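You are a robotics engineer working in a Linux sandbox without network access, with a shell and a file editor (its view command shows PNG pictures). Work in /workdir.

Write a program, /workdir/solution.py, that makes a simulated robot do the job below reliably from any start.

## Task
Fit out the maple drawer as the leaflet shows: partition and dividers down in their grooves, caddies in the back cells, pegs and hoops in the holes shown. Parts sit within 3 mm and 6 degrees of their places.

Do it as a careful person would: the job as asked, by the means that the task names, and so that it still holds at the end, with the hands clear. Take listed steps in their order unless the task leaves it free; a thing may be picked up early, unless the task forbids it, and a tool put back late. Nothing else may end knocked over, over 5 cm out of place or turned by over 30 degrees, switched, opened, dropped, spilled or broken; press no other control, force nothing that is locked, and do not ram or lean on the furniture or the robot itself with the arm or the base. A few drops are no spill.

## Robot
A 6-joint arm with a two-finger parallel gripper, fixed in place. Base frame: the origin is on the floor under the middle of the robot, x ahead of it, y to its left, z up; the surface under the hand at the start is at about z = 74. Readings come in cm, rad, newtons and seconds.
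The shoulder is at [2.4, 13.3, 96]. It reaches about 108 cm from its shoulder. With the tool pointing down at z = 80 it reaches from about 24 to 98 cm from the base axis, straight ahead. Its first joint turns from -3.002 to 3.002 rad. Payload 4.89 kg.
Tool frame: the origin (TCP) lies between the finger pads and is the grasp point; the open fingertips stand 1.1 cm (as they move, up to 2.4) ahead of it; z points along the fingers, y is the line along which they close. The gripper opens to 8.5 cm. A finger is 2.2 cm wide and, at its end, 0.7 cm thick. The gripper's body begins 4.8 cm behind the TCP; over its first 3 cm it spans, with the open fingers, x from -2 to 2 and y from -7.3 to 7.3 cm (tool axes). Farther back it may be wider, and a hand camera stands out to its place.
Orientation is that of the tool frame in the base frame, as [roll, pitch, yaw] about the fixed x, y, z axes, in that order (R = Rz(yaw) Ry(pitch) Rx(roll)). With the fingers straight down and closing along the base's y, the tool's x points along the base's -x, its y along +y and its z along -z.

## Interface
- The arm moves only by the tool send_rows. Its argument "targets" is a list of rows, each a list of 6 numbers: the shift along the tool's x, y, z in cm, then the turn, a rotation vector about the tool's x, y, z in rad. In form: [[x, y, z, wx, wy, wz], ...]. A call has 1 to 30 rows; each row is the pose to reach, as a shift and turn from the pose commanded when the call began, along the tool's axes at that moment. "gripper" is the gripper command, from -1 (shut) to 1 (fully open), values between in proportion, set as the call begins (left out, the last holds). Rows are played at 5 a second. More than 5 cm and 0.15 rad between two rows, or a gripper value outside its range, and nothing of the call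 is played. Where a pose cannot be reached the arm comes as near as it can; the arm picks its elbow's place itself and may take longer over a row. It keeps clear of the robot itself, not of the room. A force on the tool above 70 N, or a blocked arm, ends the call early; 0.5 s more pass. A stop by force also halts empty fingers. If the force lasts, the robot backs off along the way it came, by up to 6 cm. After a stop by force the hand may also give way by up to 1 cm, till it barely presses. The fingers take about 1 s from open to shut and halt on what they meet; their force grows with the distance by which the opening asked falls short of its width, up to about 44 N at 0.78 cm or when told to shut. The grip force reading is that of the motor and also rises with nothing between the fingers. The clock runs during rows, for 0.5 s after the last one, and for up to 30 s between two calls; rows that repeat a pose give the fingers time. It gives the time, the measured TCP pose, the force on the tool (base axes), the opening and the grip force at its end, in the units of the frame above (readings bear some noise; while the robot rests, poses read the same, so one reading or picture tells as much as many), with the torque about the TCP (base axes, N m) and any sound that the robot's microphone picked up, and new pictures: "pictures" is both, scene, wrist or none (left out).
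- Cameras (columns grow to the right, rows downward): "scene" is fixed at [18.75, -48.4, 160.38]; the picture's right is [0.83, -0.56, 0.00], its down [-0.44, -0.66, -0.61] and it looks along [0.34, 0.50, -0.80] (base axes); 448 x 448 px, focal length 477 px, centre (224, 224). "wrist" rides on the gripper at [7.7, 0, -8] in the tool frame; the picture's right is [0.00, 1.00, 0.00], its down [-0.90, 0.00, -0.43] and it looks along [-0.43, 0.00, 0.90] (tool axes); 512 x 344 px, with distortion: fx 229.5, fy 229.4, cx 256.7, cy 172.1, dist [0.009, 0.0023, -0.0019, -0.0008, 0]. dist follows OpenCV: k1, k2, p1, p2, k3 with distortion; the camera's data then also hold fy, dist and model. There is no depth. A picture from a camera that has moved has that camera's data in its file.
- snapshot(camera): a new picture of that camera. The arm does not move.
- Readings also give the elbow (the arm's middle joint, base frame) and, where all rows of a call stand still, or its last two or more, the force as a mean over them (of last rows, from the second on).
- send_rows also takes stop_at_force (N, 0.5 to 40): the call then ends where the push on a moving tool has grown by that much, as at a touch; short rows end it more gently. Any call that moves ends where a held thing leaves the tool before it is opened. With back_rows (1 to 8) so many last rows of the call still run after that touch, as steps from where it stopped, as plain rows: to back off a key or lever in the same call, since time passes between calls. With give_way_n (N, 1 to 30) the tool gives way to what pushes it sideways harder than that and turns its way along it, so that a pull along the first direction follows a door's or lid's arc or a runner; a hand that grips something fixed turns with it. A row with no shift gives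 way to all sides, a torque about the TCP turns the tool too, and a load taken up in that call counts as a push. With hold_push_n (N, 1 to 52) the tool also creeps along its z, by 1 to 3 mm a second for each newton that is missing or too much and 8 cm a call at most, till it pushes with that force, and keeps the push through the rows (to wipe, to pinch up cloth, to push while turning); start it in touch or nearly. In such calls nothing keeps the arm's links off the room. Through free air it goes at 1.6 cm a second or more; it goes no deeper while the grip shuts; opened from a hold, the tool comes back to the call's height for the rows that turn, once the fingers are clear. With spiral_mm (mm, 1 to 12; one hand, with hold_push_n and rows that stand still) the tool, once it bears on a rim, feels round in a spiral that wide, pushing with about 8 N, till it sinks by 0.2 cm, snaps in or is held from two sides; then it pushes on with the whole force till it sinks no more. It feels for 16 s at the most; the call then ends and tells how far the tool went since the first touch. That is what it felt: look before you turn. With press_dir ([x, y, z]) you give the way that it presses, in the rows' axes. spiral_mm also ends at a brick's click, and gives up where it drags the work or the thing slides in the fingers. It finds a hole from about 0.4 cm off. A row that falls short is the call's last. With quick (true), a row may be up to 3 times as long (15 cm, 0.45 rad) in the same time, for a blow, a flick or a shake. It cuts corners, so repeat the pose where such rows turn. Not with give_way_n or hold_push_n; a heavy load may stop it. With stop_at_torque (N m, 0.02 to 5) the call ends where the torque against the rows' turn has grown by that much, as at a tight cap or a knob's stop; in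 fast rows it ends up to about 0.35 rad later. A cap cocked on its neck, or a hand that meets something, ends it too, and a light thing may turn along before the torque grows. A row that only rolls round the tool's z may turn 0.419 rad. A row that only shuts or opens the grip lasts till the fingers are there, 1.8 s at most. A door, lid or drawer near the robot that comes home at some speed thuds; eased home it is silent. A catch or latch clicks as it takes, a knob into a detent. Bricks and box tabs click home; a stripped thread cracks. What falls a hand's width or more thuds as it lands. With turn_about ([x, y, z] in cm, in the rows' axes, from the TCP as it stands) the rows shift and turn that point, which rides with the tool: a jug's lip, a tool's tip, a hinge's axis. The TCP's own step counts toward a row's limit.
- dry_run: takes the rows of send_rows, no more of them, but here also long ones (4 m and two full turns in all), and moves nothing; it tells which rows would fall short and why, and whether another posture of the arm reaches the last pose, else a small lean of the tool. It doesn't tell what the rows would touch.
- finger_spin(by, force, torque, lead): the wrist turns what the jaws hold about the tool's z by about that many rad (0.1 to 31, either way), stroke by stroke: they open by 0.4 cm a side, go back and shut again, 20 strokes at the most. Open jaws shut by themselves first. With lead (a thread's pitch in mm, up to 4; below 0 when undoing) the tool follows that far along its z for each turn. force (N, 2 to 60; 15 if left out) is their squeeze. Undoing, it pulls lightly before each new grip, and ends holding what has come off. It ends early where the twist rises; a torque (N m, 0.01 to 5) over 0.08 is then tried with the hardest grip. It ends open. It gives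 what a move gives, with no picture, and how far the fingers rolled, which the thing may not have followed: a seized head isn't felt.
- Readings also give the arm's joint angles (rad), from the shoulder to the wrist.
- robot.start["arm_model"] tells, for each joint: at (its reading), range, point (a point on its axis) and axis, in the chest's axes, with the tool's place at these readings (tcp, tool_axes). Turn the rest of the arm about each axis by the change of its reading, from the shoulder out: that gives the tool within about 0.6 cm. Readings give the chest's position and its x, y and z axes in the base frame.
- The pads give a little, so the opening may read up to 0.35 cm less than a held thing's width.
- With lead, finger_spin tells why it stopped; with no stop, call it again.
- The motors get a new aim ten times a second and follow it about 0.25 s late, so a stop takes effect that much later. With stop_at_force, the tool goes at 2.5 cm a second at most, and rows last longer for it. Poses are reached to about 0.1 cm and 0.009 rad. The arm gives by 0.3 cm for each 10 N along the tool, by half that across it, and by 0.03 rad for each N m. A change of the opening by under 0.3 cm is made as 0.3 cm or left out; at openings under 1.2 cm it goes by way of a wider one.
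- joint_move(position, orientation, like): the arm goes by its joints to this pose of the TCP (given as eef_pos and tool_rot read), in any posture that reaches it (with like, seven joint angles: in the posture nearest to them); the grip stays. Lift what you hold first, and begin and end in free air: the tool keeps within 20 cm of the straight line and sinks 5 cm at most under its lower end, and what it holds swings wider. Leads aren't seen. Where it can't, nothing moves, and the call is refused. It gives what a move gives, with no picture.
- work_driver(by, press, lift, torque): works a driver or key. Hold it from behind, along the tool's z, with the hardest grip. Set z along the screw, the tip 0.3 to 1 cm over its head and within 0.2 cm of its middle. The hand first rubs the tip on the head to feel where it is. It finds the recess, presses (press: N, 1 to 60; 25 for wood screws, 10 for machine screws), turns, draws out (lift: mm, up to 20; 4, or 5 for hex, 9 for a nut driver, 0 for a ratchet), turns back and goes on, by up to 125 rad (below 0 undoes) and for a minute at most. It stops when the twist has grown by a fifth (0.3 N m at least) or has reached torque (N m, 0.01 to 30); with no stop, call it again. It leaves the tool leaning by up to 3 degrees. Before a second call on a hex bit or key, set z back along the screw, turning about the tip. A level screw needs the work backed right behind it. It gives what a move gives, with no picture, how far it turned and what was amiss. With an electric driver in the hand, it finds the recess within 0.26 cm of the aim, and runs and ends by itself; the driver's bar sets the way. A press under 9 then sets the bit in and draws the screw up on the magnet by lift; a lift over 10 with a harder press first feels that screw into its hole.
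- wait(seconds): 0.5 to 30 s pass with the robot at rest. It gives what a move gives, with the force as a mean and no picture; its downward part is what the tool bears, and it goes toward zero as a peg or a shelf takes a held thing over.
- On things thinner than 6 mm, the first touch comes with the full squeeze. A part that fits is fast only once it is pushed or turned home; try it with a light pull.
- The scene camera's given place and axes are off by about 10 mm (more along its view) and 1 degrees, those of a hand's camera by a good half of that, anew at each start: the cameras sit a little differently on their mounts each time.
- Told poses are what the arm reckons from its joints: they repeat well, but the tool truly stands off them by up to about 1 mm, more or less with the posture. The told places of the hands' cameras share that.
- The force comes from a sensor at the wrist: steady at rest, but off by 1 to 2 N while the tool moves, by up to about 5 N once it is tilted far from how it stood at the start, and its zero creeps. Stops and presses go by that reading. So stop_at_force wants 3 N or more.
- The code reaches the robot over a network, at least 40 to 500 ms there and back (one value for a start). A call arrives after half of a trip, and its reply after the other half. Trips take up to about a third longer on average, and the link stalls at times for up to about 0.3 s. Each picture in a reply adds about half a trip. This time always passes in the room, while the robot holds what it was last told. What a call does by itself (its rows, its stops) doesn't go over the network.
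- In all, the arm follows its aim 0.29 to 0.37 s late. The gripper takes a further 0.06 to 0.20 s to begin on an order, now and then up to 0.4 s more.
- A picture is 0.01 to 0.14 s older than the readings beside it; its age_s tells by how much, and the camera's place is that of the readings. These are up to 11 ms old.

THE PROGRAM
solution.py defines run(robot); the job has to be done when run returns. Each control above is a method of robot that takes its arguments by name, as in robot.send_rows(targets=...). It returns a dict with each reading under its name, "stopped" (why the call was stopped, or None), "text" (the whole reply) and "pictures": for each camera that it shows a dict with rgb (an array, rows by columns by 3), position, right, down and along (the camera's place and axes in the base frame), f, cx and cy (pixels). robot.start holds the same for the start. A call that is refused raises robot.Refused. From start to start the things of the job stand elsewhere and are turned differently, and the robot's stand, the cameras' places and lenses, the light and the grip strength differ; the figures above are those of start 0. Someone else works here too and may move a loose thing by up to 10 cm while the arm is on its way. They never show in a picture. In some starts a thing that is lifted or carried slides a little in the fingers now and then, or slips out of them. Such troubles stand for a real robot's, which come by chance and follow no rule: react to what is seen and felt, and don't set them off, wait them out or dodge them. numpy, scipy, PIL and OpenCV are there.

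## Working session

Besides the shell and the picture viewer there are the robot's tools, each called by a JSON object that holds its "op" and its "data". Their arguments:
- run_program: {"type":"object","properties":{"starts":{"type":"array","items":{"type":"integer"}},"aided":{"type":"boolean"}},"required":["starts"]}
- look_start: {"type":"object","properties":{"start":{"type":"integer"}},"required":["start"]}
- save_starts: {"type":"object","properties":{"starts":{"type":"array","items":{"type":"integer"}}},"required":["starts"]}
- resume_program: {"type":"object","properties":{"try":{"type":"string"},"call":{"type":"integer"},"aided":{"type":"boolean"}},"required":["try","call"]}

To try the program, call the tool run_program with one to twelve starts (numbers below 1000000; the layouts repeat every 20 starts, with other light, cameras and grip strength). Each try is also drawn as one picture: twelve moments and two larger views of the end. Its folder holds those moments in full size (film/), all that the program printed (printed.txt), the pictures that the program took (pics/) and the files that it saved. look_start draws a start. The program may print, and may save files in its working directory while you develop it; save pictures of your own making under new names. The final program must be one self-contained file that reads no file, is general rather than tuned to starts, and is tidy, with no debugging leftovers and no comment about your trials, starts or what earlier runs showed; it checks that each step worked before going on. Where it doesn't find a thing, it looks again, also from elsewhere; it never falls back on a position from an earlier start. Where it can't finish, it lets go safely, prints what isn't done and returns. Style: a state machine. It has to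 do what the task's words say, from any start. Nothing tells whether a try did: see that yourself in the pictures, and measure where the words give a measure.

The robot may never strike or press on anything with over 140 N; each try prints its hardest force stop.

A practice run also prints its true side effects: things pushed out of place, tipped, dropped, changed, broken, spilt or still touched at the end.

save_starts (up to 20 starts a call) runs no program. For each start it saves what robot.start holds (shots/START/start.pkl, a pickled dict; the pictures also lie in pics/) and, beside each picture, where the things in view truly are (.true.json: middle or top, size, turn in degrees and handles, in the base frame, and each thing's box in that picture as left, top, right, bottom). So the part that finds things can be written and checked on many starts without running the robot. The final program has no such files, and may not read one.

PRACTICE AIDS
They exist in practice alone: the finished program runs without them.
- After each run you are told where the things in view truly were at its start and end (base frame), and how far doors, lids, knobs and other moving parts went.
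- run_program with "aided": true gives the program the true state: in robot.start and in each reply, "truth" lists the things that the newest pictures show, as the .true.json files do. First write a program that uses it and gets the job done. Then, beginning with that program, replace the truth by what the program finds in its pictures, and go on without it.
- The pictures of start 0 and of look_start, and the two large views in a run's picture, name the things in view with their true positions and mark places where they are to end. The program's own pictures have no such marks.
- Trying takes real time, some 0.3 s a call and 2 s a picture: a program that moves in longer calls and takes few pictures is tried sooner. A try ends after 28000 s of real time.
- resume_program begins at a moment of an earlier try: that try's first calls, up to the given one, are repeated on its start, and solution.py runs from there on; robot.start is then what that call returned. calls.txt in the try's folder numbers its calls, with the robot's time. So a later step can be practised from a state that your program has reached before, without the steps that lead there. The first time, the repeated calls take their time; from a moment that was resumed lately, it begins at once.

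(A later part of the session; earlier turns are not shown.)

```bash
cd /workdir; cat src/a_base.py src/b_arm.py src/b2_shapes.py
```

```text
"""Fit out the maple drawer: partition, dividers, caddies, hoops and pegs.

Lengths are in cm, angles in rad, forces in N. The drawer's frame has its origin in the middle
of the hole grid on the pegboard's face, x from the front to the back and y toward the cells.
"""
import collections
import functools
import itertools

import cv2
import numpy as np
from scipy import ndimage
from scipy.optimize import least_squares
from scipy.spatial import Delaunay, cKDTree
from scipy.spatial.transform import Rotation

# ------------------------------------------------------------------------------ geometry

DOWN = np.diag([-1.0, 1.0, -1.0])
UP = np.array([0.0, 0.0, 1.0])
RANDOM = np.random.default_rng(1)


def turn(vector):
    return cv2.Rodrigues(np.array(vector, float))[0]


def turn_vector(matrix):
    return Rotation.from_matrix(matrix).as_rotvec()


def spin(yaw):
    return turn([0, 0, yaw])


def wrap(yaw):
    return (yaw + np.pi) % (2 * np.pi) - np.pi


def norm(vector):
    return np.linalg.norm(vector, axis=-1)


def unit(vector):
    return vector / np.maximum(norm(vector), 1e-9)[..., None]


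def cross(a, b):
    return np.array([a[1] * b[2] - a[2] * b[1], a[2] * b[0] - a[0] * b[2], a[0] * b[1] - a[1] * b[0]])


def angle(a, b):
    return np.arctan2(norm(cross(a, b)), a @ b)


class Frame:
    """A rigid pose. `a @ b` chains two poses and `a(points)` maps points out of the frame."""

    def __init__(self, p=(0, 0, 0), R=np.eye(3)):
        self.p, self.R = np.array(p, float), np.array(R, float)

    def __call__(self, points):
        return np.asarray(points, float) @ self.R.T + self.p

    def __matmul__(self, other):
        return Frame(self(other.p), self.R @ other.R)

    def inverse(self):
        return Frame(-self.p @ self.R, self.R.T)

    def local(self, points):
        return (np.asarray(points, float) - self.p) @ self.R

    def shifted(self, shift):
        return Frame(self.p + shift, self.R)

    def raised(self, rise):
        return self.shifted(rise * UP)

    def at_height(self, z):
        return self.raised(z - self.p[2])

    def backed(self, way):
        return self.shifted(-way * self.R[:, 2])

    def nudged(self, step):
        """This pose after a shift and a turn (six numbers) along its own axes."""
        return self @ Frame(step[:3], turn(step[3:]))

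    def step_to(self, other):
        return np.r_[self.local(other.p), turn_vector(self.R.T @ other.R)]

    @property
    def yaw(self):
        return np.arctan2(self.R[1, 0], self.R[0, 0])


def level(x, y, z, yaw=0.0):
    return Frame([x, y, z], spin(yaw))


def hand_axes(yaw=0.0, pitch=0.0, roll=0.0):
    """Tool axes; at zero the fingers point down, with the camera on the side of the robot."""
    return spin(yaw) @ turn([0, pitch, 0]) @ turn([roll, 0, 0]) @ DOWN


# ------------------------------------------------------------------------------ the arm

JAW_WIDTHS = [0.0, 0.84, 1.71, 3.04, 4.25, 6.45, 8.53]
JAW_ORDERS = [-1.0, -0.8, -0.6, -0.3, 0.0, 0.5, 1.0]
CAMERA_ON_TOOL = np.array([7.7, 0.0, -8.0])
WRIST_TO_TCP, WRIST_LINK, SIDE_OFFSET, ARM_SPAN = 24.2, 10.0, 13.4, 81.6
ROLL_LIMIT = 2.98


def tip_reach(width):
    """How far the fingertips stand ahead of the TCP at this opening."""
    return 2.4 - 1.3 * (width / 8.5) ** 2.2


def tool_pose(reply):
    return Frame(reply["eef_pos"], Rotation.from_euler("xyz", reply["tool_rot"]).as_matrix())


class Arm:
    """Moves the tool through poses given in the base frame."""

    def __init__(self, robot):
        self.robot = robot
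        self.shoulder = np.add(robot.start["chest position"], robot.start["arm_model"]["point"][0])
        self.read(robot.start)
        self.aim = self.pose

    def read(self, reply):
        self.reply = reply
        self.pose = tool_pose(reply)
        self.force = np.array(reply.get("mean force", reply["wrist_force"]), float)
        self.width = reply["width"]
        self.stopped = bool(reply["stopped"]) or any("out of reach" in key for key in reply)

    def links(self, pose):
        """The wrist's middle, and the directions of its short link and of its offset to the side."""
        wrist = pose.p - WRIST_TO_TCP * pose.R[:, 2]
        x, y, _ = wrist - self.shoulder
        heading = np.arctan2(y, x) - np.arcsin(SIDE_OFFSET / max(np.hypot(x, y), 14.0))
        side = np.array([-np.sin(heading), np.cos(heading), 0.0])
        return wrist, unit(cross(side, pose.R[:, 2])), side

    def wrist_points(self, pose):
        wrist, link, side = self.links(pose)
        return wrist + np.cumsum([0 * link, WRIST_LINK * link, -SIDE_OFFSET * side], 0)

    def posture(self, pose):
        """The first joint's angle, the last joint's angle and the reach to spare at a pose."""
        wrist, link, side = self.links(pose)
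        roll = np.arctan2(cross(link, pose.R[:, 0]) @ pose.R[:, 2], link @ pose.R[:, 0])
        span = norm(wrist + WRIST_LINK * link - SIDE_OFFSET * side - self.shoulder)
        return np.arctan2(-side[0], side[1]), roll, min(ARM_SPAN - span, span - 17.0)

    def reaches(self, pose, spare=0.7):
        _, roll, reach = self.posture(pose)
        return reach > spare and abs(roll) < ROLL_LIMIT

    def drawn_in(self, pose):
        """The pose, moved toward the shoulder as far as it takes to reach it."""
        inward = unit((self.shoulder - pose.p) * [1, 1, 0])
        poses = (pose.shifted(inward * way) for way in range(30))
        return next((other for other in poses if self.posture(other)[2] > 0.7), pose)

    def split(self, pose):
        """A pose as position, lean and a yaw counted the way the last joint can turn."""
        lean = unit(cross(-UP, pose.R[:, 2])) * angle(-UP, pose.R[:, 2])
        yaw = Frame(R=turn(-lean) @ pose.R @ DOWN).yaw
        heading, roll, _ = self.posture(pose)
        return np.r_[pose.p, lean, heading - roll + wrap(yaw - heading + roll)]

    def between(self, start, end, stride, swing):
        a, b = self.split(start), self.split(end)
        count = max(norm(b[:3] - a[:3]) / stride, (norm(b[3:6] - a[3:6]) + abs(b[6] - a[6])) / swing)
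        count = max(1, int(np.ceil(count)))
        steps = [a + (b - a) * (k + 1) / count for k in range(count)]
        return [Frame(s[:3], turn(s[3:6]) @ spin(s[6]) @ DOWN) for s in steps]

    def play(self, poses, **options):
        """Send one call. Rows count from the robot's own aim, which is followed by where the tool comes to rest."""
        rows = [[float(value) for value in self.aim.step_to(pose)] for pose in poses]
        self.read(self.robot.send_rows(targets=rows, **options))
        self.aim = self.pose if self.stopped or "hold_push_n" in options else poses[-1]
        if rows[-2:-1] == rows[-1:]:
            self.aim = self.aim.nudged(0.3 * self.aim.step_to(self.pose))
        return not self.stopped

    def move(self, *waypoints, stride=4.5, swing=0.13, rest=1, width=None, **options):
        """Go through the waypoints on straight lines; False if the arm was stopped on the way."""
        poses, start = [], self.aim
        for waypoint in waypoints:
            poses += self.between(start, waypoint, stride, swing)
            start = waypoint
        poses += [start] * rest
        if width is not None:
            options["gripper"] = float(np.interp(width, JAW_WIDTHS, JAW_ORDERS))
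        while poses:
            count = 1
            while count < min(30, len(poses)) and norm(self.aim.step_to(poses[count])[3:]) < 2.0:
                count += 1
            batch, poses = poses[:count], poses[count:]
            if not self.play(batch, **options):
                return False
        return True

    def feel(self, pose, force=5.0):
        """Go slowly toward a pose; False if something was touched first."""
        return self.move(pose, stride=0.5, stop_at_force=force)

    def jaws(self, width):
        return self.move(rest=3, width=width)

    def turned_as(self, pose, tolerances):
        return bool((np.abs(turn_vector(pose.R @ self.pose.R.T)) < tolerances).all())

    def settle(self, pose, tolerances):
        """Go to a pose till the tool's turn is right. The motors ignore tiny turns, so it swings in anew each time."""
        self.move(pose, stride=2.5, rest=2)
        for _ in range(3):
            if not self.stopped and not self.turned_as(pose, tolerances):
                self.move(pose @ Frame(R=turn(RANDOM.normal(size=3) * 0.012)), pose, rest=2)
        return not self.stopped

# ------------------------------------------------------------------------------ shapes

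def across(axis):
    """Two unit vectors at right angles to an axis and to each other."""
    first = unit(cross(axis, np.eye(3)[np.argmin(np.abs(axis))]))
    return first, cross(axis, first)


def spaced(start, end, gap, inset=0.0):
    """Points along a line, at most `gap` apart, that keep `inset` away from its ends."""
    start, end = np.array(start, float), np.array(end, float)
    length = norm(end - start)
    inset = min(inset, 0.3 * length)
    count = int(np.ceil((length - 2 * inset) / gap)) + 1
    return start + np.linspace(inset, length - inset, max(count, 2))[:, None] * unit(end - start)


def scattered(points, count):
    """The indices of so many points that lie far apart."""
    chosen, gaps = [], norm(points - points.mean(0))
    for _ in range(count):
        chosen.append(gaps.argmax())
        gaps = np.minimum(gaps, norm(points - points[chosen[-1]]))
    return chosen


class Solid:
    """A union of convex pieces, each the common part of six slabs (normal, offset, half width)."""

    def __init__(self, slabs=np.zeros((0, 6, 5))):
        self.slabs = np.asarray(slabs, np.float32)

    def __add__(self, other):
        return Solid(np.concatenate([self.slabs, other.slabs]))

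    def placed(self, pose):
        normals = self.slabs[..., :3] @ pose.R.T
        return Solid(np.dstack([normals, self.slabs[..., 3] + normals @ pose.p, self.slabs[..., 4]]))

    def heights(self, points):
        flat = np.reshape(points, (-1, 3)).astype(np.float32)
        normals = self.slabs[..., :3].transpose(1, 0, 2)
        return normals @ flat.T - self.slabs[..., 3].T[..., None]

    def gaps(self, points):
        """A lower bound of each piece's distance to each point; negative inside."""
        return (np.abs(self.heights(points)) - self.slabs[..., 4].T[..., None]).max(0)

    def distance(self, points):
        return self.gaps(points).min(0, initial=99.0)

    def near(self, point, radius):
        return Solid(self.slabs[self.gaps(point)[:, 0] < radius])

    def first_hit(self, eye, points):
        """How far along the line from the eye to each point the solid is met; 1 is at the point."""
        start, hits = self.heights(eye), []
        for batch in np.array_split(points, 1 + len(points) * len(self.slabs) // 40000):
            slope = self.heights(batch) - start
            slope[np.abs(slope) < 1e-6] = 1e-6
            middle, half = -start / slope, (self.slabs[..., 4].T[..., None] - 0.03) / np.abs(slope)
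            enter, leave = (middle - half).max(0), (middle + half).min(0)
            hits.append(np.where((enter < leave) & (enter > 0.03), enter, 9.0).min(0, initial=9.0))
        return np.concatenate(hits)


class Shape:
    """Boxes (low corner, high corner[, pose]) and rods (end, end, radius) that make one body.

    gap: the spacing of points on its edges; core: how deep its colour is sure; pivot: the middle of its thick part.
    """

    def __init__(self, boxes=(), rods=(), gap=0.45, core=0.2, pivot=None):
        self.core = core
        slabs, edges, skin, self.rods, self.corners = [], [], [], [], []
        for low, high, *pose in boxes:
            pose = pose[0] if pose else Frame()
            middle, half = pose(np.add(low, high) / 2), np.abs(np.subtract(high, low)) / 2
            slabs.append([[*n, n @ middle, h] for n, h in zip(pose.R.T, half)] * 2)
            self.corners.append(pose(list(itertools.product(*zip(low, high)))))
            for axis, signs in itertools.product(range(3), itertools.product((-1, 1), repeat=2)):
                along, first, second = np.roll(pose.R.T, -axis, 0)
                length, *sides = np.roll(half, -axis)
                first, second = first * signs[0], second * signs[1]
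                corner = middle + first * sides[0] + second * sides[1]
                ends = corner - along * length, corner + along * length
                edges += [[point, along, first, second] for point in spaced(*ends, gap, 0.15)]
            ticks = [np.linspace(a, b, 2 + int(abs(b - a) / 1.3)) for a, b in zip(low, high)]
            grid = np.stack(np.meshgrid(*ticks), -1).reshape(-1, 3)
            skin += list(pose(grid[((grid == low) | (grid == high)).any(1)]))
        for start, end, radius in rods:
            start, end = np.array(start, float), np.array(end, float)
            axis, middle = unit(end - start), (start + end) / 2
            first, second = across(axis)
            spokes = [first * np.cos(a) + second * np.sin(a) for a in np.arange(20) * np.pi / 10]
            slabs.append([[*axis, axis @ middle, norm(end - start) / 2]]
                         + [[*n, n @ middle, 0.97 * radius] for n in spokes[:10:2]])
            for centre, out in ((start, -axis), (end, axis)):
                edges += [[centre + radius * n, cross(axis, n), n, out] for n in spokes if radius > 0.5]
            skin += [p + radius * n for p in spaced(start, end, max(1.0, radius))
                     for n in spokes[::2 if radius > 0.5 else 5]]
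            self.rods.append((spaced(start, end, gap, 0.2), axis, radius))
        self.solid = Solid(slabs)
        point, along, first, second = np.array(edges).transpose(1, 0, 2)
        sharp = ((self.solid.distance(point + 0.06 * (first - second)) > 0)
                 & (self.solid.distance(point + 0.06 * (second - first)) > 0))
        self.edges = point[sharp], along[sharp]
        self.skin = np.array(skin)
        self.middle, self.size = (self.skin.min(0) + self.skin.max(0)) / 2, np.ptp(self.skin, axis=0)
        self.foot, self.pivot = self.middle - self.size[2] / 2 * UP, np.array(pivot or self.middle)

    def turned(self, axes):
        """The pose that turns the shape about its pivot."""
        return Frame(self.pivot - axes @ self.pivot, axes)

    def lying(self, axes):
        """The pose with these axes that has the shape's middle over the origin and its lowest point at zero."""
        return Frame(-axes @ self.middle - ((self.skin - self.middle) @ axes[2]).min() * UP, axes)

    def probes(self):
        """A few points deeper in the shape than its core, and a few on its edges and wires with their directions."""
        random = np.random.default_rng(0)
        cloud = self.middle + self.size * random.uniform(-0.5, 0.5, (6000, 3))
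        wires = [(line, np.tile(axis, (len(line), 1))) for line, axis, radius in self.rods if radius < 0.5]
        points, directions = map(np.concatenate, zip(self.edges, *wires))
        chosen = scattered(points, 40)
        inner = cloud[self.solid.distance(cloud) < -self.core]
        return inner[scattered(inner, 20)], points[chosen], directions[chosen]

    def outline(self, eye):
        """Points on the edges and contours seen from the eye, and their directions."""
        points, directions = [self.edges[0]], [self.edges[1]]
        for line, axis, radius in self.rods:
            ray = cross(axis, cross(eye - line[0], axis))
            lean = min(radius / max(norm(ray), 1e-6), 1.0)
            for side in (-1, 1):
                points.append(line + radius * (side * np.sqrt(1 - lean ** 2) * cross(axis, unit(ray))
                                               + lean * unit(ray)))
                directions.append(np.tile(axis, (len(line), 1)))
        points, directions = np.concatenate(points), np.concatenate(directions)
        seen = self.solid.first_hit(eye, points) >= 1
        return points[seen], directions[seen]


def blocks(xs, ys, zs):
    """Boxes for all combinations of the spans (from, to, from, to, ...) along the three axes."""
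    spans = [list(zip(cuts[::2], cuts[1::2])) for cuts in (xs, ys, zs)]
    return [tuple(zip(*box)) for box in itertools.product(*spans)]


def mirrored(*cuts):
    return [-cut for cut in cuts[::-1]] + list(cuts)


def strut(start, end, half_x, half_width):
    """A box between two points (y, z) of the tool's closing plane."""
    (y0, z0), (y1, z1) = start, end
    pose = Frame([0, y0, z0], turn([np.arctan2(z1 - z0, y1 - y0), 0, 0]))
    return (-half_x, -0.3, -half_width), (half_x, np.hypot(y1 - y0, z1 - z0) + 0.3, half_width), pose


@functools.lru_cache(None)
def hand_shape(width):
    """The gripper, the camera and the wrist in the tool frame."""
    tip, half = tip_reach(width), width / 2
    boxes = [((7.0, -1.8, -12.0), (10.4, 1.8, -8.0)), ((3.0, -0.9, -13.5), (8.0, 0.9, -10.0)),
             ((-5.9, -2.0, -12.0), (-3.0, 2.0, -7.4)), ((-2.0, -3.7, -8.0), (2.0, 3.7, -4.8))]
    for side in (-1, 1):
        joint, knuckle = (side * (half + 2.5), tip - 5.1), (side * (5.5 + 0.085 * width), -6.3 - 0.28 * width)
        boxes += [((-1.1, side * half, tip - 3.8), (1.1, side * (half + 0.72), tip)),
                  strut((side * (half + 0.7), tip - 2.7), joint, 1.1, 0.55), strut(joint, knuckle, 1.4, 0.65),
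                  strut((side * (half + 0.8), tip - 4.4), (side * 1.3, -7.7), 2.0, 0.7)]
    return Shape(boxes, [((0, 0, -7.3), (0, 0, -19), 4.0), ((0, 0, -19), (0, 0, -29), 5.0)], gap=9.0)


# Each part's frame has its origin in the middle of its top or handle, z up.
PARTITION = Shape(blocks(mirrored(13), (-0.6, 0.2), (-6, 0)) + blocks(mirrored(3.93, 4.87, 13), (0.2, 0.6), (-6, 0)))
LONG_DIVIDER = Shape(blocks(mirrored(13), mirrored(0.4), (-5.6, -2.8))
                     + blocks(mirrored(3.93, 4.87, 13), mirrored(0.4), (-2.8, 0)))
CROSS_DIVIDER = Shape(blocks(mirrored(9.8), mirrored(0.4), (-2.8, 0))
                      + blocks(mirrored(2.73, 3.67, 9.8), mirrored(0.4), (-5.6, -2.8)))
CADDY = Shape(blocks(mirrored(2.63), mirrored(3.38, 3.63), (-7.4, -3.6))
              + blocks(mirrored(2.38, 2.63), mirrored(3.63), (-7.4, -3.6))
              + blocks(mirrored(2.63), mirrored(3.63), (-7.4, -7.1))
              + blocks(mirrored(2.35), mirrored(0.2), (-7.2, -1.75))
              + blocks(mirrored(1.7), mirrored(0.53), (-1.75, -0.05)), gap=0.35, core=0.06)
HOOP = Shape(rods=[((-2.2, 0, 0), (2.2, 0, 0), 0.73)] + [
    ((s * a[0], 0, a[1]), (s * b[0], 0, b[1]), radius) for s in (-1, 1) for a, b, radius in (
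        ((2.2, 0), (5.2, 0), 0.3), ((5.2, 0), (6.08, -0.37), 0.3), ((6.08, -0.37), (6.45, -1.25), 0.3),
        ((6.45, -1.25), (6.45, -6.97), 0.3), ((6.45, -6.97), (6.45, -7.22), 0.76),
        ((6.45, -7.22), (6.45, -8.12), 0.3))], gap=0.35, core=0.35, pivot=(0, 0, 0))
PEG = Shape(rods=[((0, 0, -0.25), (0, 0, -0.85), 0.8), ((0, 0, -0.65), (0, 0, -6.56), 0.98),
                  ((0, 0, -6.56), (0, 0, -7.5), 0.3)], gap=0.3, core=0.35, pivot=(0, 0, -3.4))

RIM = 5.08
DRAWER = Shape(blocks(mirrored(13.21), (-8.96, 29.75), (-2.2, -1)) + blocks(mirrored(12.51), (-8.96, 8.98), (-1, 0))
               + blocks(mirrored(14.01), (-10.45, -8.96, 29.75, 30.54), (-2.2, RIM))
               + blocks(mirrored(13.21, 14.01), (-8.96, 29.75), (-2.2, RIM))
               + blocks(mirrored(12.51, 13.21), (-8.96, 9.01, 10.28, 16.06, 16.94, 22.46, 23.34, 29.07), (-1, RIM))
               + blocks(mirrored(3.96, 4.83, 13.21), (29.07, 29.75), (-1, RIM))
               + blocks((-15.82, -14.01), (-11.39, 31.49), (-2.2, 6.22)), gap=0.8)
HOLES = np.array([(4.0 * (row - 2.5), 4.3 * (column - 1.5), 0) for row in range(6) for column in range(4)])
RACK = Shape(blocks(mirrored(8.5), mirrored(10.4), (0, 0.8))
             + blocks(mirrored(6.1, 7.9), mirrored(0.57, 3.63, 4.77, 7.83, 8.97, 10.4), (0.8, 2.3)), gap=0.8)
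HOOP_BOARD = Shape(blocks(mirrored(9.8), mirrored(9.8), (0, 1.5)), gap=0.8)
LEAFLET = Shape([((0, -21, 0), (0.2, 21, 30.3), Frame(R=turn([0, np.pi / 6, 0])))], gap=1.5, core=0.04)
```

```bash
cd /workdir; cat src/c_camera.py src/d_fit.py src/e_drawer.py src/f_search.py
```

```text
# ------------------------------------------------------------------------------ pictures

class Lens:
    """What is learnt about the hand camera: how it sits off its told pose, and how it sees maple."""

    def __init__(self):
        self.mount, self.maple = np.zeros(6), np.zeros(3, np.float32)


class View:
    """One picture of the hand camera."""

    def __init__(self, reply, lens):
        data = reply["pictures"]["wrist"]
        self.rgb = np.asarray(data["rgb"])
        self.lens = lens
        self.width = reply["width"]
        self.tool = tool_pose(reply)
        left, _, right = np.linalg.svd(np.array([data["right"], data["down"], data["along"]]).T)
        self.told = Frame(data["position"], left @ right)
        self.focal = np.array([data["f"], data.get("fy", data["f"])])
        self.centre = np.array([data["cx"], data["cy"]])
        self.dist = np.array(data.get("dist", np.zeros(5)), float)
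        self.size = np.array(self.rgb.shape[1::-1])

    @property
    def camera(self):
        return self.told.nudged(self.lens.mount)

    def distort(self, xy):
        k1, k2, p1, p2, k3 = self.dist
        x, y = xy[..., 0], xy[..., 1]
        r2 = np.minimum(x * x + y * y, 4.0)
        scale = 1 + r2 * (k1 + r2 * (k2 + r2 * k3))
        return np.stack([x * scale + 2 * p1 * x * y + p2 * (r2 + 2 * x * x),
                         y * scale + 2 * p2 * x * y + p1 * (r2 + 2 * y * y)], -1)

    def project(self, points):
        local = self.camera.local(points)
        return self.distort(local[..., :2] / np.maximum(local[..., 2:], 0.1)) * self.focal + self.centre

    def rays(self, pixels):
        """The directions of these pixels, scaled to a depth of one."""
        xy = seen = (np.asarray(pixels, float) - self.centre) / self.focal
        for _ in range(3):
            xy = xy + seen - self.distort(xy)
        return np.concatenate([xy, np.ones_like(xy[..., :1])], -1) @ self.camera.R.T

    def on_plane(self, pixels, z):
        rays, eye = self.rays(pixels), self.camera.p
        return eye + rays * (z - eye[2]) / np.minimum(rays[..., 2:], -1e-3)

    def free(self):
        """Which pixels are not taken up by the fingers."""
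        mask = np.ones(self.rgb.shape[:2], np.uint8)
        for corners in hand_shape(round(self.width, 1)).corners[4:]:
            hull = cv2.convexHull(np.round(self.project(self.tool(corners))).astype(np.int32))
            cv2.fillConvexPoly(mask, hull, 0)
        mask[[0, -1]] = mask[:, [0, -1]] = 0
        return cv2.erode(mask, np.ones((5, 5), np.uint8))

    def shows(self, pixels):
        return sample(self.free, pixels) > 0

    def slopes(self):
        """Per pixel: the colours' slopes to the right and downward, and the brightness around it."""
        smooth = cv2.GaussianBlur(self.rgb.astype(np.float32), (0, 0), 0.7)
        brightness = cv2.GaussianBlur(smooth.mean(2), (0, 0), 2.0) + 25
        return np.dstack([cv2.Sobel(smooth, -1, 1, 0) / 8, cv2.Sobel(smooth, -1, 0, 1) / 8, brightness])

    def spots(self):
        return dark_spots(self.rgb)

    def colours(self):
        """Per pixel, as logarithms: red over green, blue over green, and brightness."""
        red, green, blue = cv2.split(np.log(cv2.GaussianBlur(self.rgb.astype(np.float32), (0, 0), 1.0) + 6))
        return np.dstack([red - green, blue - green, (red + green + blue) / 3])

    def grain(self):
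        return float(np.percentile(norm(self.slopes[::3, ::3, :3]), 35))


def sample(image, pixels):
    """Values of an image at fractional pixels of any array shape."""
    flat = pixels.reshape(-1, 2).astype(np.float32)
    padded = np.concatenate([flat, np.zeros((-len(flat) % 1024, 2), np.float32)]).reshape(-1, 1024, 2)
    if not len(flat):
        return np.zeros(pixels.shape[:-1] + image.shape[2:], image.dtype)
    values = cv2.remap(image, padded, None, cv2.INTER_LINEAR, borderMode=cv2.BORDER_REPLICATE)
    return values.reshape((-1,) + image.shape[2:])[:len(flat)].reshape(pixels.shape[:-1] + image.shape[2:])


def dark_spots(rgb):
    """The centres of small dark spots on a lighter ground."""
    grey = rgb.astype(np.float32).mean(2)
    disc = cv2.getStructuringElement(cv2.MORPH_ELLIPSE, (21, 21))
    depth = 1 - grey / np.maximum(cv2.morphologyEx(cv2.GaussianBlur(grey, (0, 0), 1.0), cv2.MORPH_CLOSE, disc), 1)
    labels, _ = ndimage.label(depth > 0.25)
    spots = []
    for rows, columns in ndimage.find_objects(labels):
        top, bottom, left, right = rows.start - 2, rows.stop + 2, columns.start - 2, columns.stop + 2
        if min(top, left) < 0 or bottom > grey.shape[0] or right > grey.shape[1] or max(bottom - top, right - left) > 26:
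            continue
        patch = depth[top:bottom, left:right]
        weight = np.clip((patch - 0.15) / max(0.7 * patch.max() - 0.15, 0.05), 0, 1)
        if max(weight[0].max(), weight[-1].max(), weight[:, 0].max(), weight[:, -1].max()) > 0.3:
            continue
        ys, xs = np.mgrid[top:bottom, left:right]
        spots.append([np.average(xs, weights=weight), np.average(ys, weights=weight)])
    return np.array(spots).reshape(-1, 2)


def edge_strength(view, slopes, nx, ny):
    """How fast the colour changes along a normal, and how much that looks like an edge across it."""
    crossing = norm(slopes[..., :3] * nx + slopes[..., 3:6] * ny)
    running = norm(slopes[..., :3] * ny - slopes[..., 3:6] * nx)
    return crossing, np.maximum(crossing - 1.5 * running - view.grain, 0) / slopes[..., 6]


def edge_profile(view, pixels, normals, reach):
    """The edge strength at half-pixel steps along each point's normal."""
    steps = np.arange(-reach, reach + 0.1, 0.5)
    slopes = sample(view.slopes, pixels[:, None] + steps[:, None] * normals[:, None])
    return steps, *edge_strength(view, slopes, normals[:, :1, None], normals[:, 1:, None])


def seen_outline(view, shape, pose, screen):
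    """The outline points that the view shows, in the shape's frame, with their pixels and normals."""
    eye = view.camera.p
    points, directions = shape.outline(pose.local(eye))
    world = pose(points)
    pixels = view.project(world)
    along = view.project(pose(points + 0.05 * directions)) - pixels
    keep = view.shows(pixels) & (view.camera.local(world)[:, 2] > 3)
    keep &= norm(along) > 0.012 * view.focal[0] / norm(world - eye)
    keep[keep] = screen.first_hit(eye, world[keep]) >= 1
    return points[keep], pixels[keep], unit(along[keep])[:, ::-1] * [1, -1]


def edge_hits(views, shape, pose, screen, flatness=0.0):
    """For each outline point, from 0 to 1: how well it lies on an edge. With a flatness, only where it runs across."""
    hits = []
    for view in views:
        _, pixels, normals = seen_outline(view, shape, pose, screen)
        flat = np.abs(normals[:, 1]) >= flatness
        steps, crossing, strength = edge_profile(view, pixels[flat], normals[flat], 2.0)
        peak = crossing.argmax(1)
        hits += list(np.minimum(strength[np.arange(len(peak)), peak] / 0.04, 1) * (np.abs(steps[peak]) < 1.2))
    return np.array(hits)


def edge_support(views, shape, pose, screen=Solid()):
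    """The share of a shape's outline that lies on edges of the pictures."""
    hits = edge_hits(views, shape, pose, screen)
    return hits.sum() / max(len(hits), 25)


def fit_edges(views, shape, pose, spread, reaches=(6, 3, 2), screen=Solid(), expected=None):
    """Move a shape till its outline lies on the pictures' edges.

    `spread` is how far it is likely to be from the expected pose, along and about its own axes.
    """
    expected, spread = expected or pose, np.maximum(spread, 1e-4)
    for reach in reaches:
        slopes, offsets, weights = [np.zeros((0, 6))], [[]], [[]]
        for view in views:
            points, pixels, normals = seen_outline(view, shape, pose, screen)
            steps, crossing, strength = edge_profile(view, pixels, normals, reach + 0.5)
            before, here, after = crossing[:, :-2], crossing[:, 1:-1], crossing[:, 2:]
            merit = np.sqrt(strength[:, 1:-1]) * ((here > before) & (here >= after))
            merit *= np.exp(-0.7 * (steps[1:-1] / reach) ** 2)
            best = np.arange(len(points)), merit.argmax(1)
            fraction = (before - after)[best] / np.minimum((before - 2 * here + after)[best], -1e-6)
            offsets.append(steps[1:-1][best[1]] + 0.25 * np.clip(fraction, -1, 1))
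            weights.append(np.minimum(merit[best] ** 2 / 0.06, 1))
            slopes.append(np.stack([((view.project(pose.nudged(step)(points)) - pixels) * normals).sum(1) / 1e-3
                                    for step in 1e-3 * np.eye(6)], 1))
        slopes, offsets, weights = map(np.concatenate, (slopes, offsets, weights))
        step, pull = np.zeros(6), pose.step_to(expected)
        for scale in np.geomspace(reach, max(0.5, reach / 4), 6):
            trust = weights / (1 + ((offsets - slopes @ step) / scale) ** 2) ** 2
            step = np.linalg.solve((slopes.T * trust) @ slopes + np.diag(spread ** -2),
                                   (slopes.T * trust) @ offsets + pull / spread ** 2)
        pose = pose.nudged(step)
    return pose



# ------------------------------------------------------------------------------ finding the drawer

TABLE_Z, PEGBOARD_Z = 74.0, 76.22
Match = collections.namedtuple("Match", "view holes pixels")


def match_holes(view, drawer, gate):
    """The holes that have a dark spot within the gate, and the pixels of those spots."""
    gaps, nearest = cKDTree(view.on_plane(view.spots, PEGBOARD_Z)).query(drawer(HOLES))
    return Match(view, HOLES[gaps < gate], view.spots[nearest[gaps < gate]])


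def fit_holes(matches, drawer, lens=None):
    """Fit the drawer to its holes, and with a lens the camera's mount too."""
    start = np.r_[drawer.p[:2], drawer.yaw, lens.mount if lens else []]

    def misfit(x):
        if lens:
            lens.mount = x[3:].copy()
        pose = level(x[0], x[1], PEGBOARD_Z, x[2])
        errors = [(view.project(pose(holes)) - pixels).ravel() for view, holes, pixels in matches]
        return np.concatenate(errors + [0.2 * (x - start)])

    best = least_squares(misfit, start, loss="soft_l1", f_scale=0.3).x
    misfit(best)
    return level(best[0], best[1], PEGBOARD_Z, best[2])


def grid_guesses(view, most=10):
    """Ways to lay the hole grid over a picture's dark spots, the best first, each as pose and match."""
    spots = view.on_plane(view.spots, PEGBOARD_Z)
    tree, guesses, distinct = cKDTree(spots), [], []
    for first, second in tree.query_pairs(4.6):
        step = spots[second] - spots[first]
        yaw = np.arctan2(step[1], step[0])
        grid = HOLES @ spin(yaw).T * max(norm(step), 3.4) / 4.0
        for origin, gaps, nearest in zip(spots[first] - grid, *tree.query((spots[first] - grid)[:, None] + grid)):
            if np.sum(gaps < 0.7) >= 6:
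                guesses.append((level(*origin, yaw), Match(view, HOLES[gaps < 0.7], view.spots[nearest[gaps < 0.7]])))
    for pose, match in sorted(guesses, key=lambda guess: -len(guess[1].holes)):
        if len(distinct) < most and all(norm(other.p - pose.p) > 2 for other, _ in distinct):
            distinct.append((fit_holes([match], pose), match))
    return distinct


def whole_grids(views):
    """The guesses with so many holes that the grid fits in one place only."""
    return [(pose, match) for view in views for pose, match in grid_guesses(view, 1) if len(match.holes) > 20]


def best_drawer(views, guesses, screen=Solid()):
    """Among the guesses, each either way round, the one whose rim the pictures show; or None."""
    guesses = [guess @ level(0, 0, 0, yaw) for guess in guesses for yaw in (0, np.pi)]
    support = [edge_support(views, DRAWER, guess, screen) for guess in guesses]
    return guesses[np.argmax(support)] if max(support, default=0) > 0.5 else None


def calibrate(views, lens):
    """Learn the lens from several views of the empty pegboard. Gives the drawer's pose, or None."""
    grids = whole_grids(views)
    if len(grids) < 3:
        return None
    drawer = grids[-1][0]
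    matches = [match._replace(holes=match.holes * np.sign(pose.R[:, 0] @ drawer.R[:, 0])) for pose, match in grids]
    for gate in (0.8, 0.4, 0.4):
        drawer = fit_holes(matches, drawer, lens)
        matches = [match_holes(view, drawer, gate) for view in views]
    between = drawer(HOLES[HOLES[:, 0] < 9] + [2, 0, 0])
    lens.maple = np.median([sample(match.view.colours, match.view.project(between)) for _, match in grids], (0, 1))
    return best_drawer(views, [drawer])


# ------------------------------------------------------------------------------ finding things

TABLE_COLOUR = (-0.27, 0.08, -0.45), (0.05, 0.045, 0.3)
QUARTER_TURNS = [turn(np.pi / 2 * np.array(steps)) for steps in
                 ((0, 0, 0), (1, 0, 0), (-1, 0, 0), (0, 1, 0), (0, -1, 0), (2, 0, 0))]
HALF_TURNS = [np.eye(3)] + [turn(np.pi * axis) for axis in np.eye(3)[::-1]]


class Clues:
    """What one picture holds beyond the known things: how far it sees, and where its other edges are."""

    def __init__(self, view, things):
        self.view, self.camera = view, view.camera
        screen, eye = sum((shape.solid.placed(pose) for shape, pose in things), Solid()), view.camera.p
        pixels = np.stack(np.meshgrid(*[np.arange(1.5, side, 4) for side in view.size]), -1)
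        depth = 100 * screen.first_hit(eye, eye + 100 * view.rays(pixels).reshape(-1, 3))
        self.depth = cv2.resize(depth.reshape(pixels.shape[:2]), view.size, interpolation=cv2.INTER_NEAREST) * view.free
        known = np.zeros_like(view.free)
        for shape, pose in things:
            _, pixels, normals = seen_outline(view, shape, pose, screen)
            for step in range(-4, 5):
                known[self.cells(pixels + step * normals[:, ::-1] * [1, -1])] = 1
        fresh = view.free > cv2.dilate(known, np.ones((3, 3), np.uint8))
        self.edge_gaps = np.array([self.gaps_to_edges(slant, fresh) for slant in np.arange(8) * np.pi / 8])

    def cells(self, pixels):
        columns, rows = np.moveaxis(np.clip(pixels + 0.5, 0, self.view.size - 1).astype(np.int32), -1, 0)
        return rows, columns

    def gaps_to_edges(self, slant, fresh):
        """Each pixel's distance, in quarter pixels, to an edge that runs at this angle."""
        normal = np.float32([-np.sin(slant), np.cos(slant)])
        crossing, strength = edge_strength(self.view, self.view.slopes, *normal)
        sides = [cv2.warpAffine(crossing, np.c_[np.eye(2), side * normal], self.view.size) for side in (-1, 1)]
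        strength = strength * fresh * (crossing >= np.maximum(*sides))
        gaps = [cv2.distanceTransform(np.uint8(strength < least), cv2.DIST_L2, 3) + extra
                for least, extra in ((0.03, 0), (0.012, 1))]
        return np.uint8(np.minimum(4 * np.minimum(*gaps), 255))

    def locate(self, points):
        """The pixels of points, their depths, and whether they would be seen."""
        local = (points - np.float32(self.camera.p)) @ np.float32(self.camera.R)
        depth = np.maximum(local[..., 2], 1)
        pixels = self.view.distort(local[..., :2] / depth[..., None]) * np.float32(self.view.focal)
        cells = self.cells(pixels + np.float32(self.view.centre))
        return local, cells, (depth > 3) & (depth < self.depth[cells] + 0.3)

    def colour_votes(self, likeness, points):
        _, cells, seen = self.locate(points)
        return likeness[cells] * seen

    def edge_votes(self, points, directions, slack):
        local, cells, seen = self.locate(points)
        way = directions @ np.float32(self.camera.R)
        way = way[..., :2] * local[..., 2:] - local[..., :2] * way[..., 2:]
        sector = np.int32(np.arctan2(way[..., 1], way[..., 0]) * (8 / np.pi) + 8.5) % 8
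        reach = 4 * (1.2 + slack * self.view.focal[0] / np.maximum(local[..., 2], 3))
        return (np.maximum(1 - self.edge_gaps[(sector, *cells)] / reach, 0) - 0.3) * seen


def likeness(view, colour, pixels=None):
    """Per pixel, from -1 to 1: how like it is to a colour, given as mean and spread beside maple."""
    mean, spread = np.float32(colour)
    colours = view.colours if pixels is None else sample(view.colours, pixels)
    return np.clip(1.3 - (((colours - view.lens.maple - mean) / spread) ** 2).sum(-1) / 5, -1, 1)


def colour_share(views, kind, pose, screen):
    """From -1 to 1: how well the pictures have a kind's colour where a thing of that kind would be."""
    points, votes = pose(kind.shape.probes[0]), []
    for view in views:
        pixels = view.project(points)
        seen = view.shows(pixels) & (screen.first_hit(view.camera.p, points) >= 1)
        votes += list(likeness(view, kind.colour, pixels[seen & (view.camera.local(points)[:, 2] > 3)]))
    return sum(votes) / max(len(votes), 1)


class Search:
    """Looks for things of one kind in several pictures, by scoring and improving many guessed poses."""

    def __init__(self, clues, kind, fallen=False):
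        self.clues, self.kind, self.shape, self.fallen = clues, kind, kind.shape, fallen
        likes = [np.float16(likeness(clue.view, kind.colour)) for clue in clues]
        self.news = [np.where((clue.depth < 100) & (like > 0), 0.5 * like, like) for clue, like in zip(clues, likes)]
        inner, edge, self.directions = map(np.float32, self.shape.probes)
        self.inner, self.edge = inner - np.float32(self.shape.pivot), edge - np.float32(self.shape.pivot)

    def scores(self, pivots, axes, slack):
        total = np.zeros(len(pivots))
        for batch in np.array_split(np.arange(len(pivots)), 1 + len(pivots) // 3000):
            back, place = np.float32(axes[batch]).transpose(0, 2, 1), np.float32(pivots[batch, None])
            inner, edge, directions = self.inner @ back + place, self.edge @ back + place, self.directions @ back
            total[batch] = np.minimum(edge[..., 2].min(1) - TABLE_Z + slack, 0)
            for clue, colour in zip(self.clues, self.news):
                votes = clue.colour_votes(colour, inner)
                near = votes.any(1)
                total[batch[near]] += (votes[near].mean(1, dtype=float)
                                       + 2 * clue.edge_votes(edge[near], directions[near], slack).mean(1))
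        return total

    def guesses(self, cloud, count):
        """Poses that put the shape on those points of the cloud where the pictures agree on its colour."""
        votes = sum(clue.colour_votes(colour, cloud) for clue, colour in zip(self.clues, self.news))
        chance = np.clip(np.float64(votes) - 0.5, 1e-3, 2) ** 2
        seeds = cloud[RANDOM.choice(len(cloud), count, p=chance / chance.sum())]
        stances = np.array(QUARTER_TURNS if self.fallen else [axes for axes, _ in self.kind.stances])
        stance = RANDOM.integers(len(stances), size=count)
        tilts = RANDOM.normal(size=(count, 3)) * RANDOM.choice([0.03, 0.2, 0.6], (count, 1)) * self.fallen
        axes = (Rotation.from_rotvec(RANDOM.uniform(-np.pi, np.pi, (count, 1)) * UP)
                * Rotation.from_rotvec(tilts)).as_matrix() @ stances[stance]
        pivots = seeds - np.einsum("nij,nj->ni", axes, RANDOM.choice(self.inner, count))
        if not self.fallen:
            pivots[:, 2] = np.array([TABLE_Z + rise + self.shape.lying(turned)(self.shape.pivot)[2]
                                      for turned, rise in self.kind.stances])[stance]
        return pivots, axes

    def improved(self, pivots, axes, slack, brood=12):
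        """Each pose, or the best of some slightly different ones."""
        steps = RANDOM.normal(size=(len(pivots), brood, 6)) * slack * (np.arange(brood) / brood)[:, None]
        steps[..., 3:] /= (norm(self.shape.size * (1 - np.eye(3))) / 3 if self.fallen else max(self.shape.size) / 3)
        steps *= 1 if self.fallen else [1, 1, 0, 0, 0, 1]
        turns = Rotation.from_rotvec(steps[..., 3:].reshape(-1, 3)).as_matrix().reshape(-1, brood, 3, 3)
        pivots, axes = pivots[:, None] + steps[..., :3], axes[:, None] @ turns if self.fallen else turns @ axes[:, None]
        scores = self.scores(pivots.reshape(-1, 3), axes.reshape(-1, 3, 3), slack).reshape(-1, brood)
        best = np.arange(len(scores)), scores.argmax(1)
        return pivots[best], axes[best], scores[best]

    def distinct(self, pivots, axes, scores, count):
        """The best poses that differ from each other."""
        spans, kept = axes.transpose(0, 2, 1) * self.shape.size[:, None] / 2, []
        for index in np.argsort(-scores)[:20 * count]:
            swings = np.minimum(norm(spans[kept] - spans[index]), norm(spans[kept] + spans[index])).max(1)
            if len(kept) < count and np.maximum(norm(pivots[kept] - pivots[index]), swings).min(initial=99) > 1.4:
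                kept.append(index)
        return pivots[kept], axes[kept]

    def candidates(self, cloud):
        pivots, axes = self.guesses(np.float32(cloud), 30000 if self.fallen else 14000)
        pivots, axes = self.distinct(pivots, axes, self.scores(pivots, axes, 1.3), 200)
        for slack, count in ((1.3, 150), (1.0, 100), (0.7, 60), (0.5, 30), (0.3, 20), (0.2, 12)):
            for _ in range(4 if self.fallen else 2):
                pivots, axes, scores = self.improved(pivots, axes, slack)
            pivots, axes = self.distinct(pivots, axes, scores, count)
        return [Frame(pivot - turned @ self.shape.pivot, turned) for pivot, turned in zip(pivots, axes)]


class Table:
    """The green table top, as a grid of points."""

    def __init__(self, views):
        self.points = np.stack(np.meshgrid(np.arange(0.0, 140), np.arange(-90.0, 90), [TABLE_Z]), -1)[:, :, 0]
        votes = 0
        for view in views:
            pixels = view.project(self.points)
            votes = votes + likeness(view, TABLE_COLOUR, pixels) * view.shows(pixels)
        self.top = ndimage.binary_opening(votes > 0.7, np.ones((4, 4)))
        self.outline = Delaunay(self.points[self.top][::7, :2])

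    def add(self, things):
        """Count as top what these things hide of it. What is left out then is its edge and things of no concern."""
        flat = self.points[..., :2]
        gaps = cKDTree(np.concatenate([pose(shape.skin)[:, :2] for shape, pose in things])).query(flat)[0]
        self.top = ndimage.binary_closing(self.top | (gaps < 4), iterations=3) & (self.outline.find_simplex(flat) >= 0)

    def room(self, points):
        """How far the top reaches around each point."""
        return sample(np.float32(ndimage.distance_transform_edt(self.top)), points[:, :2] - self.points[0, 0, :2])
```

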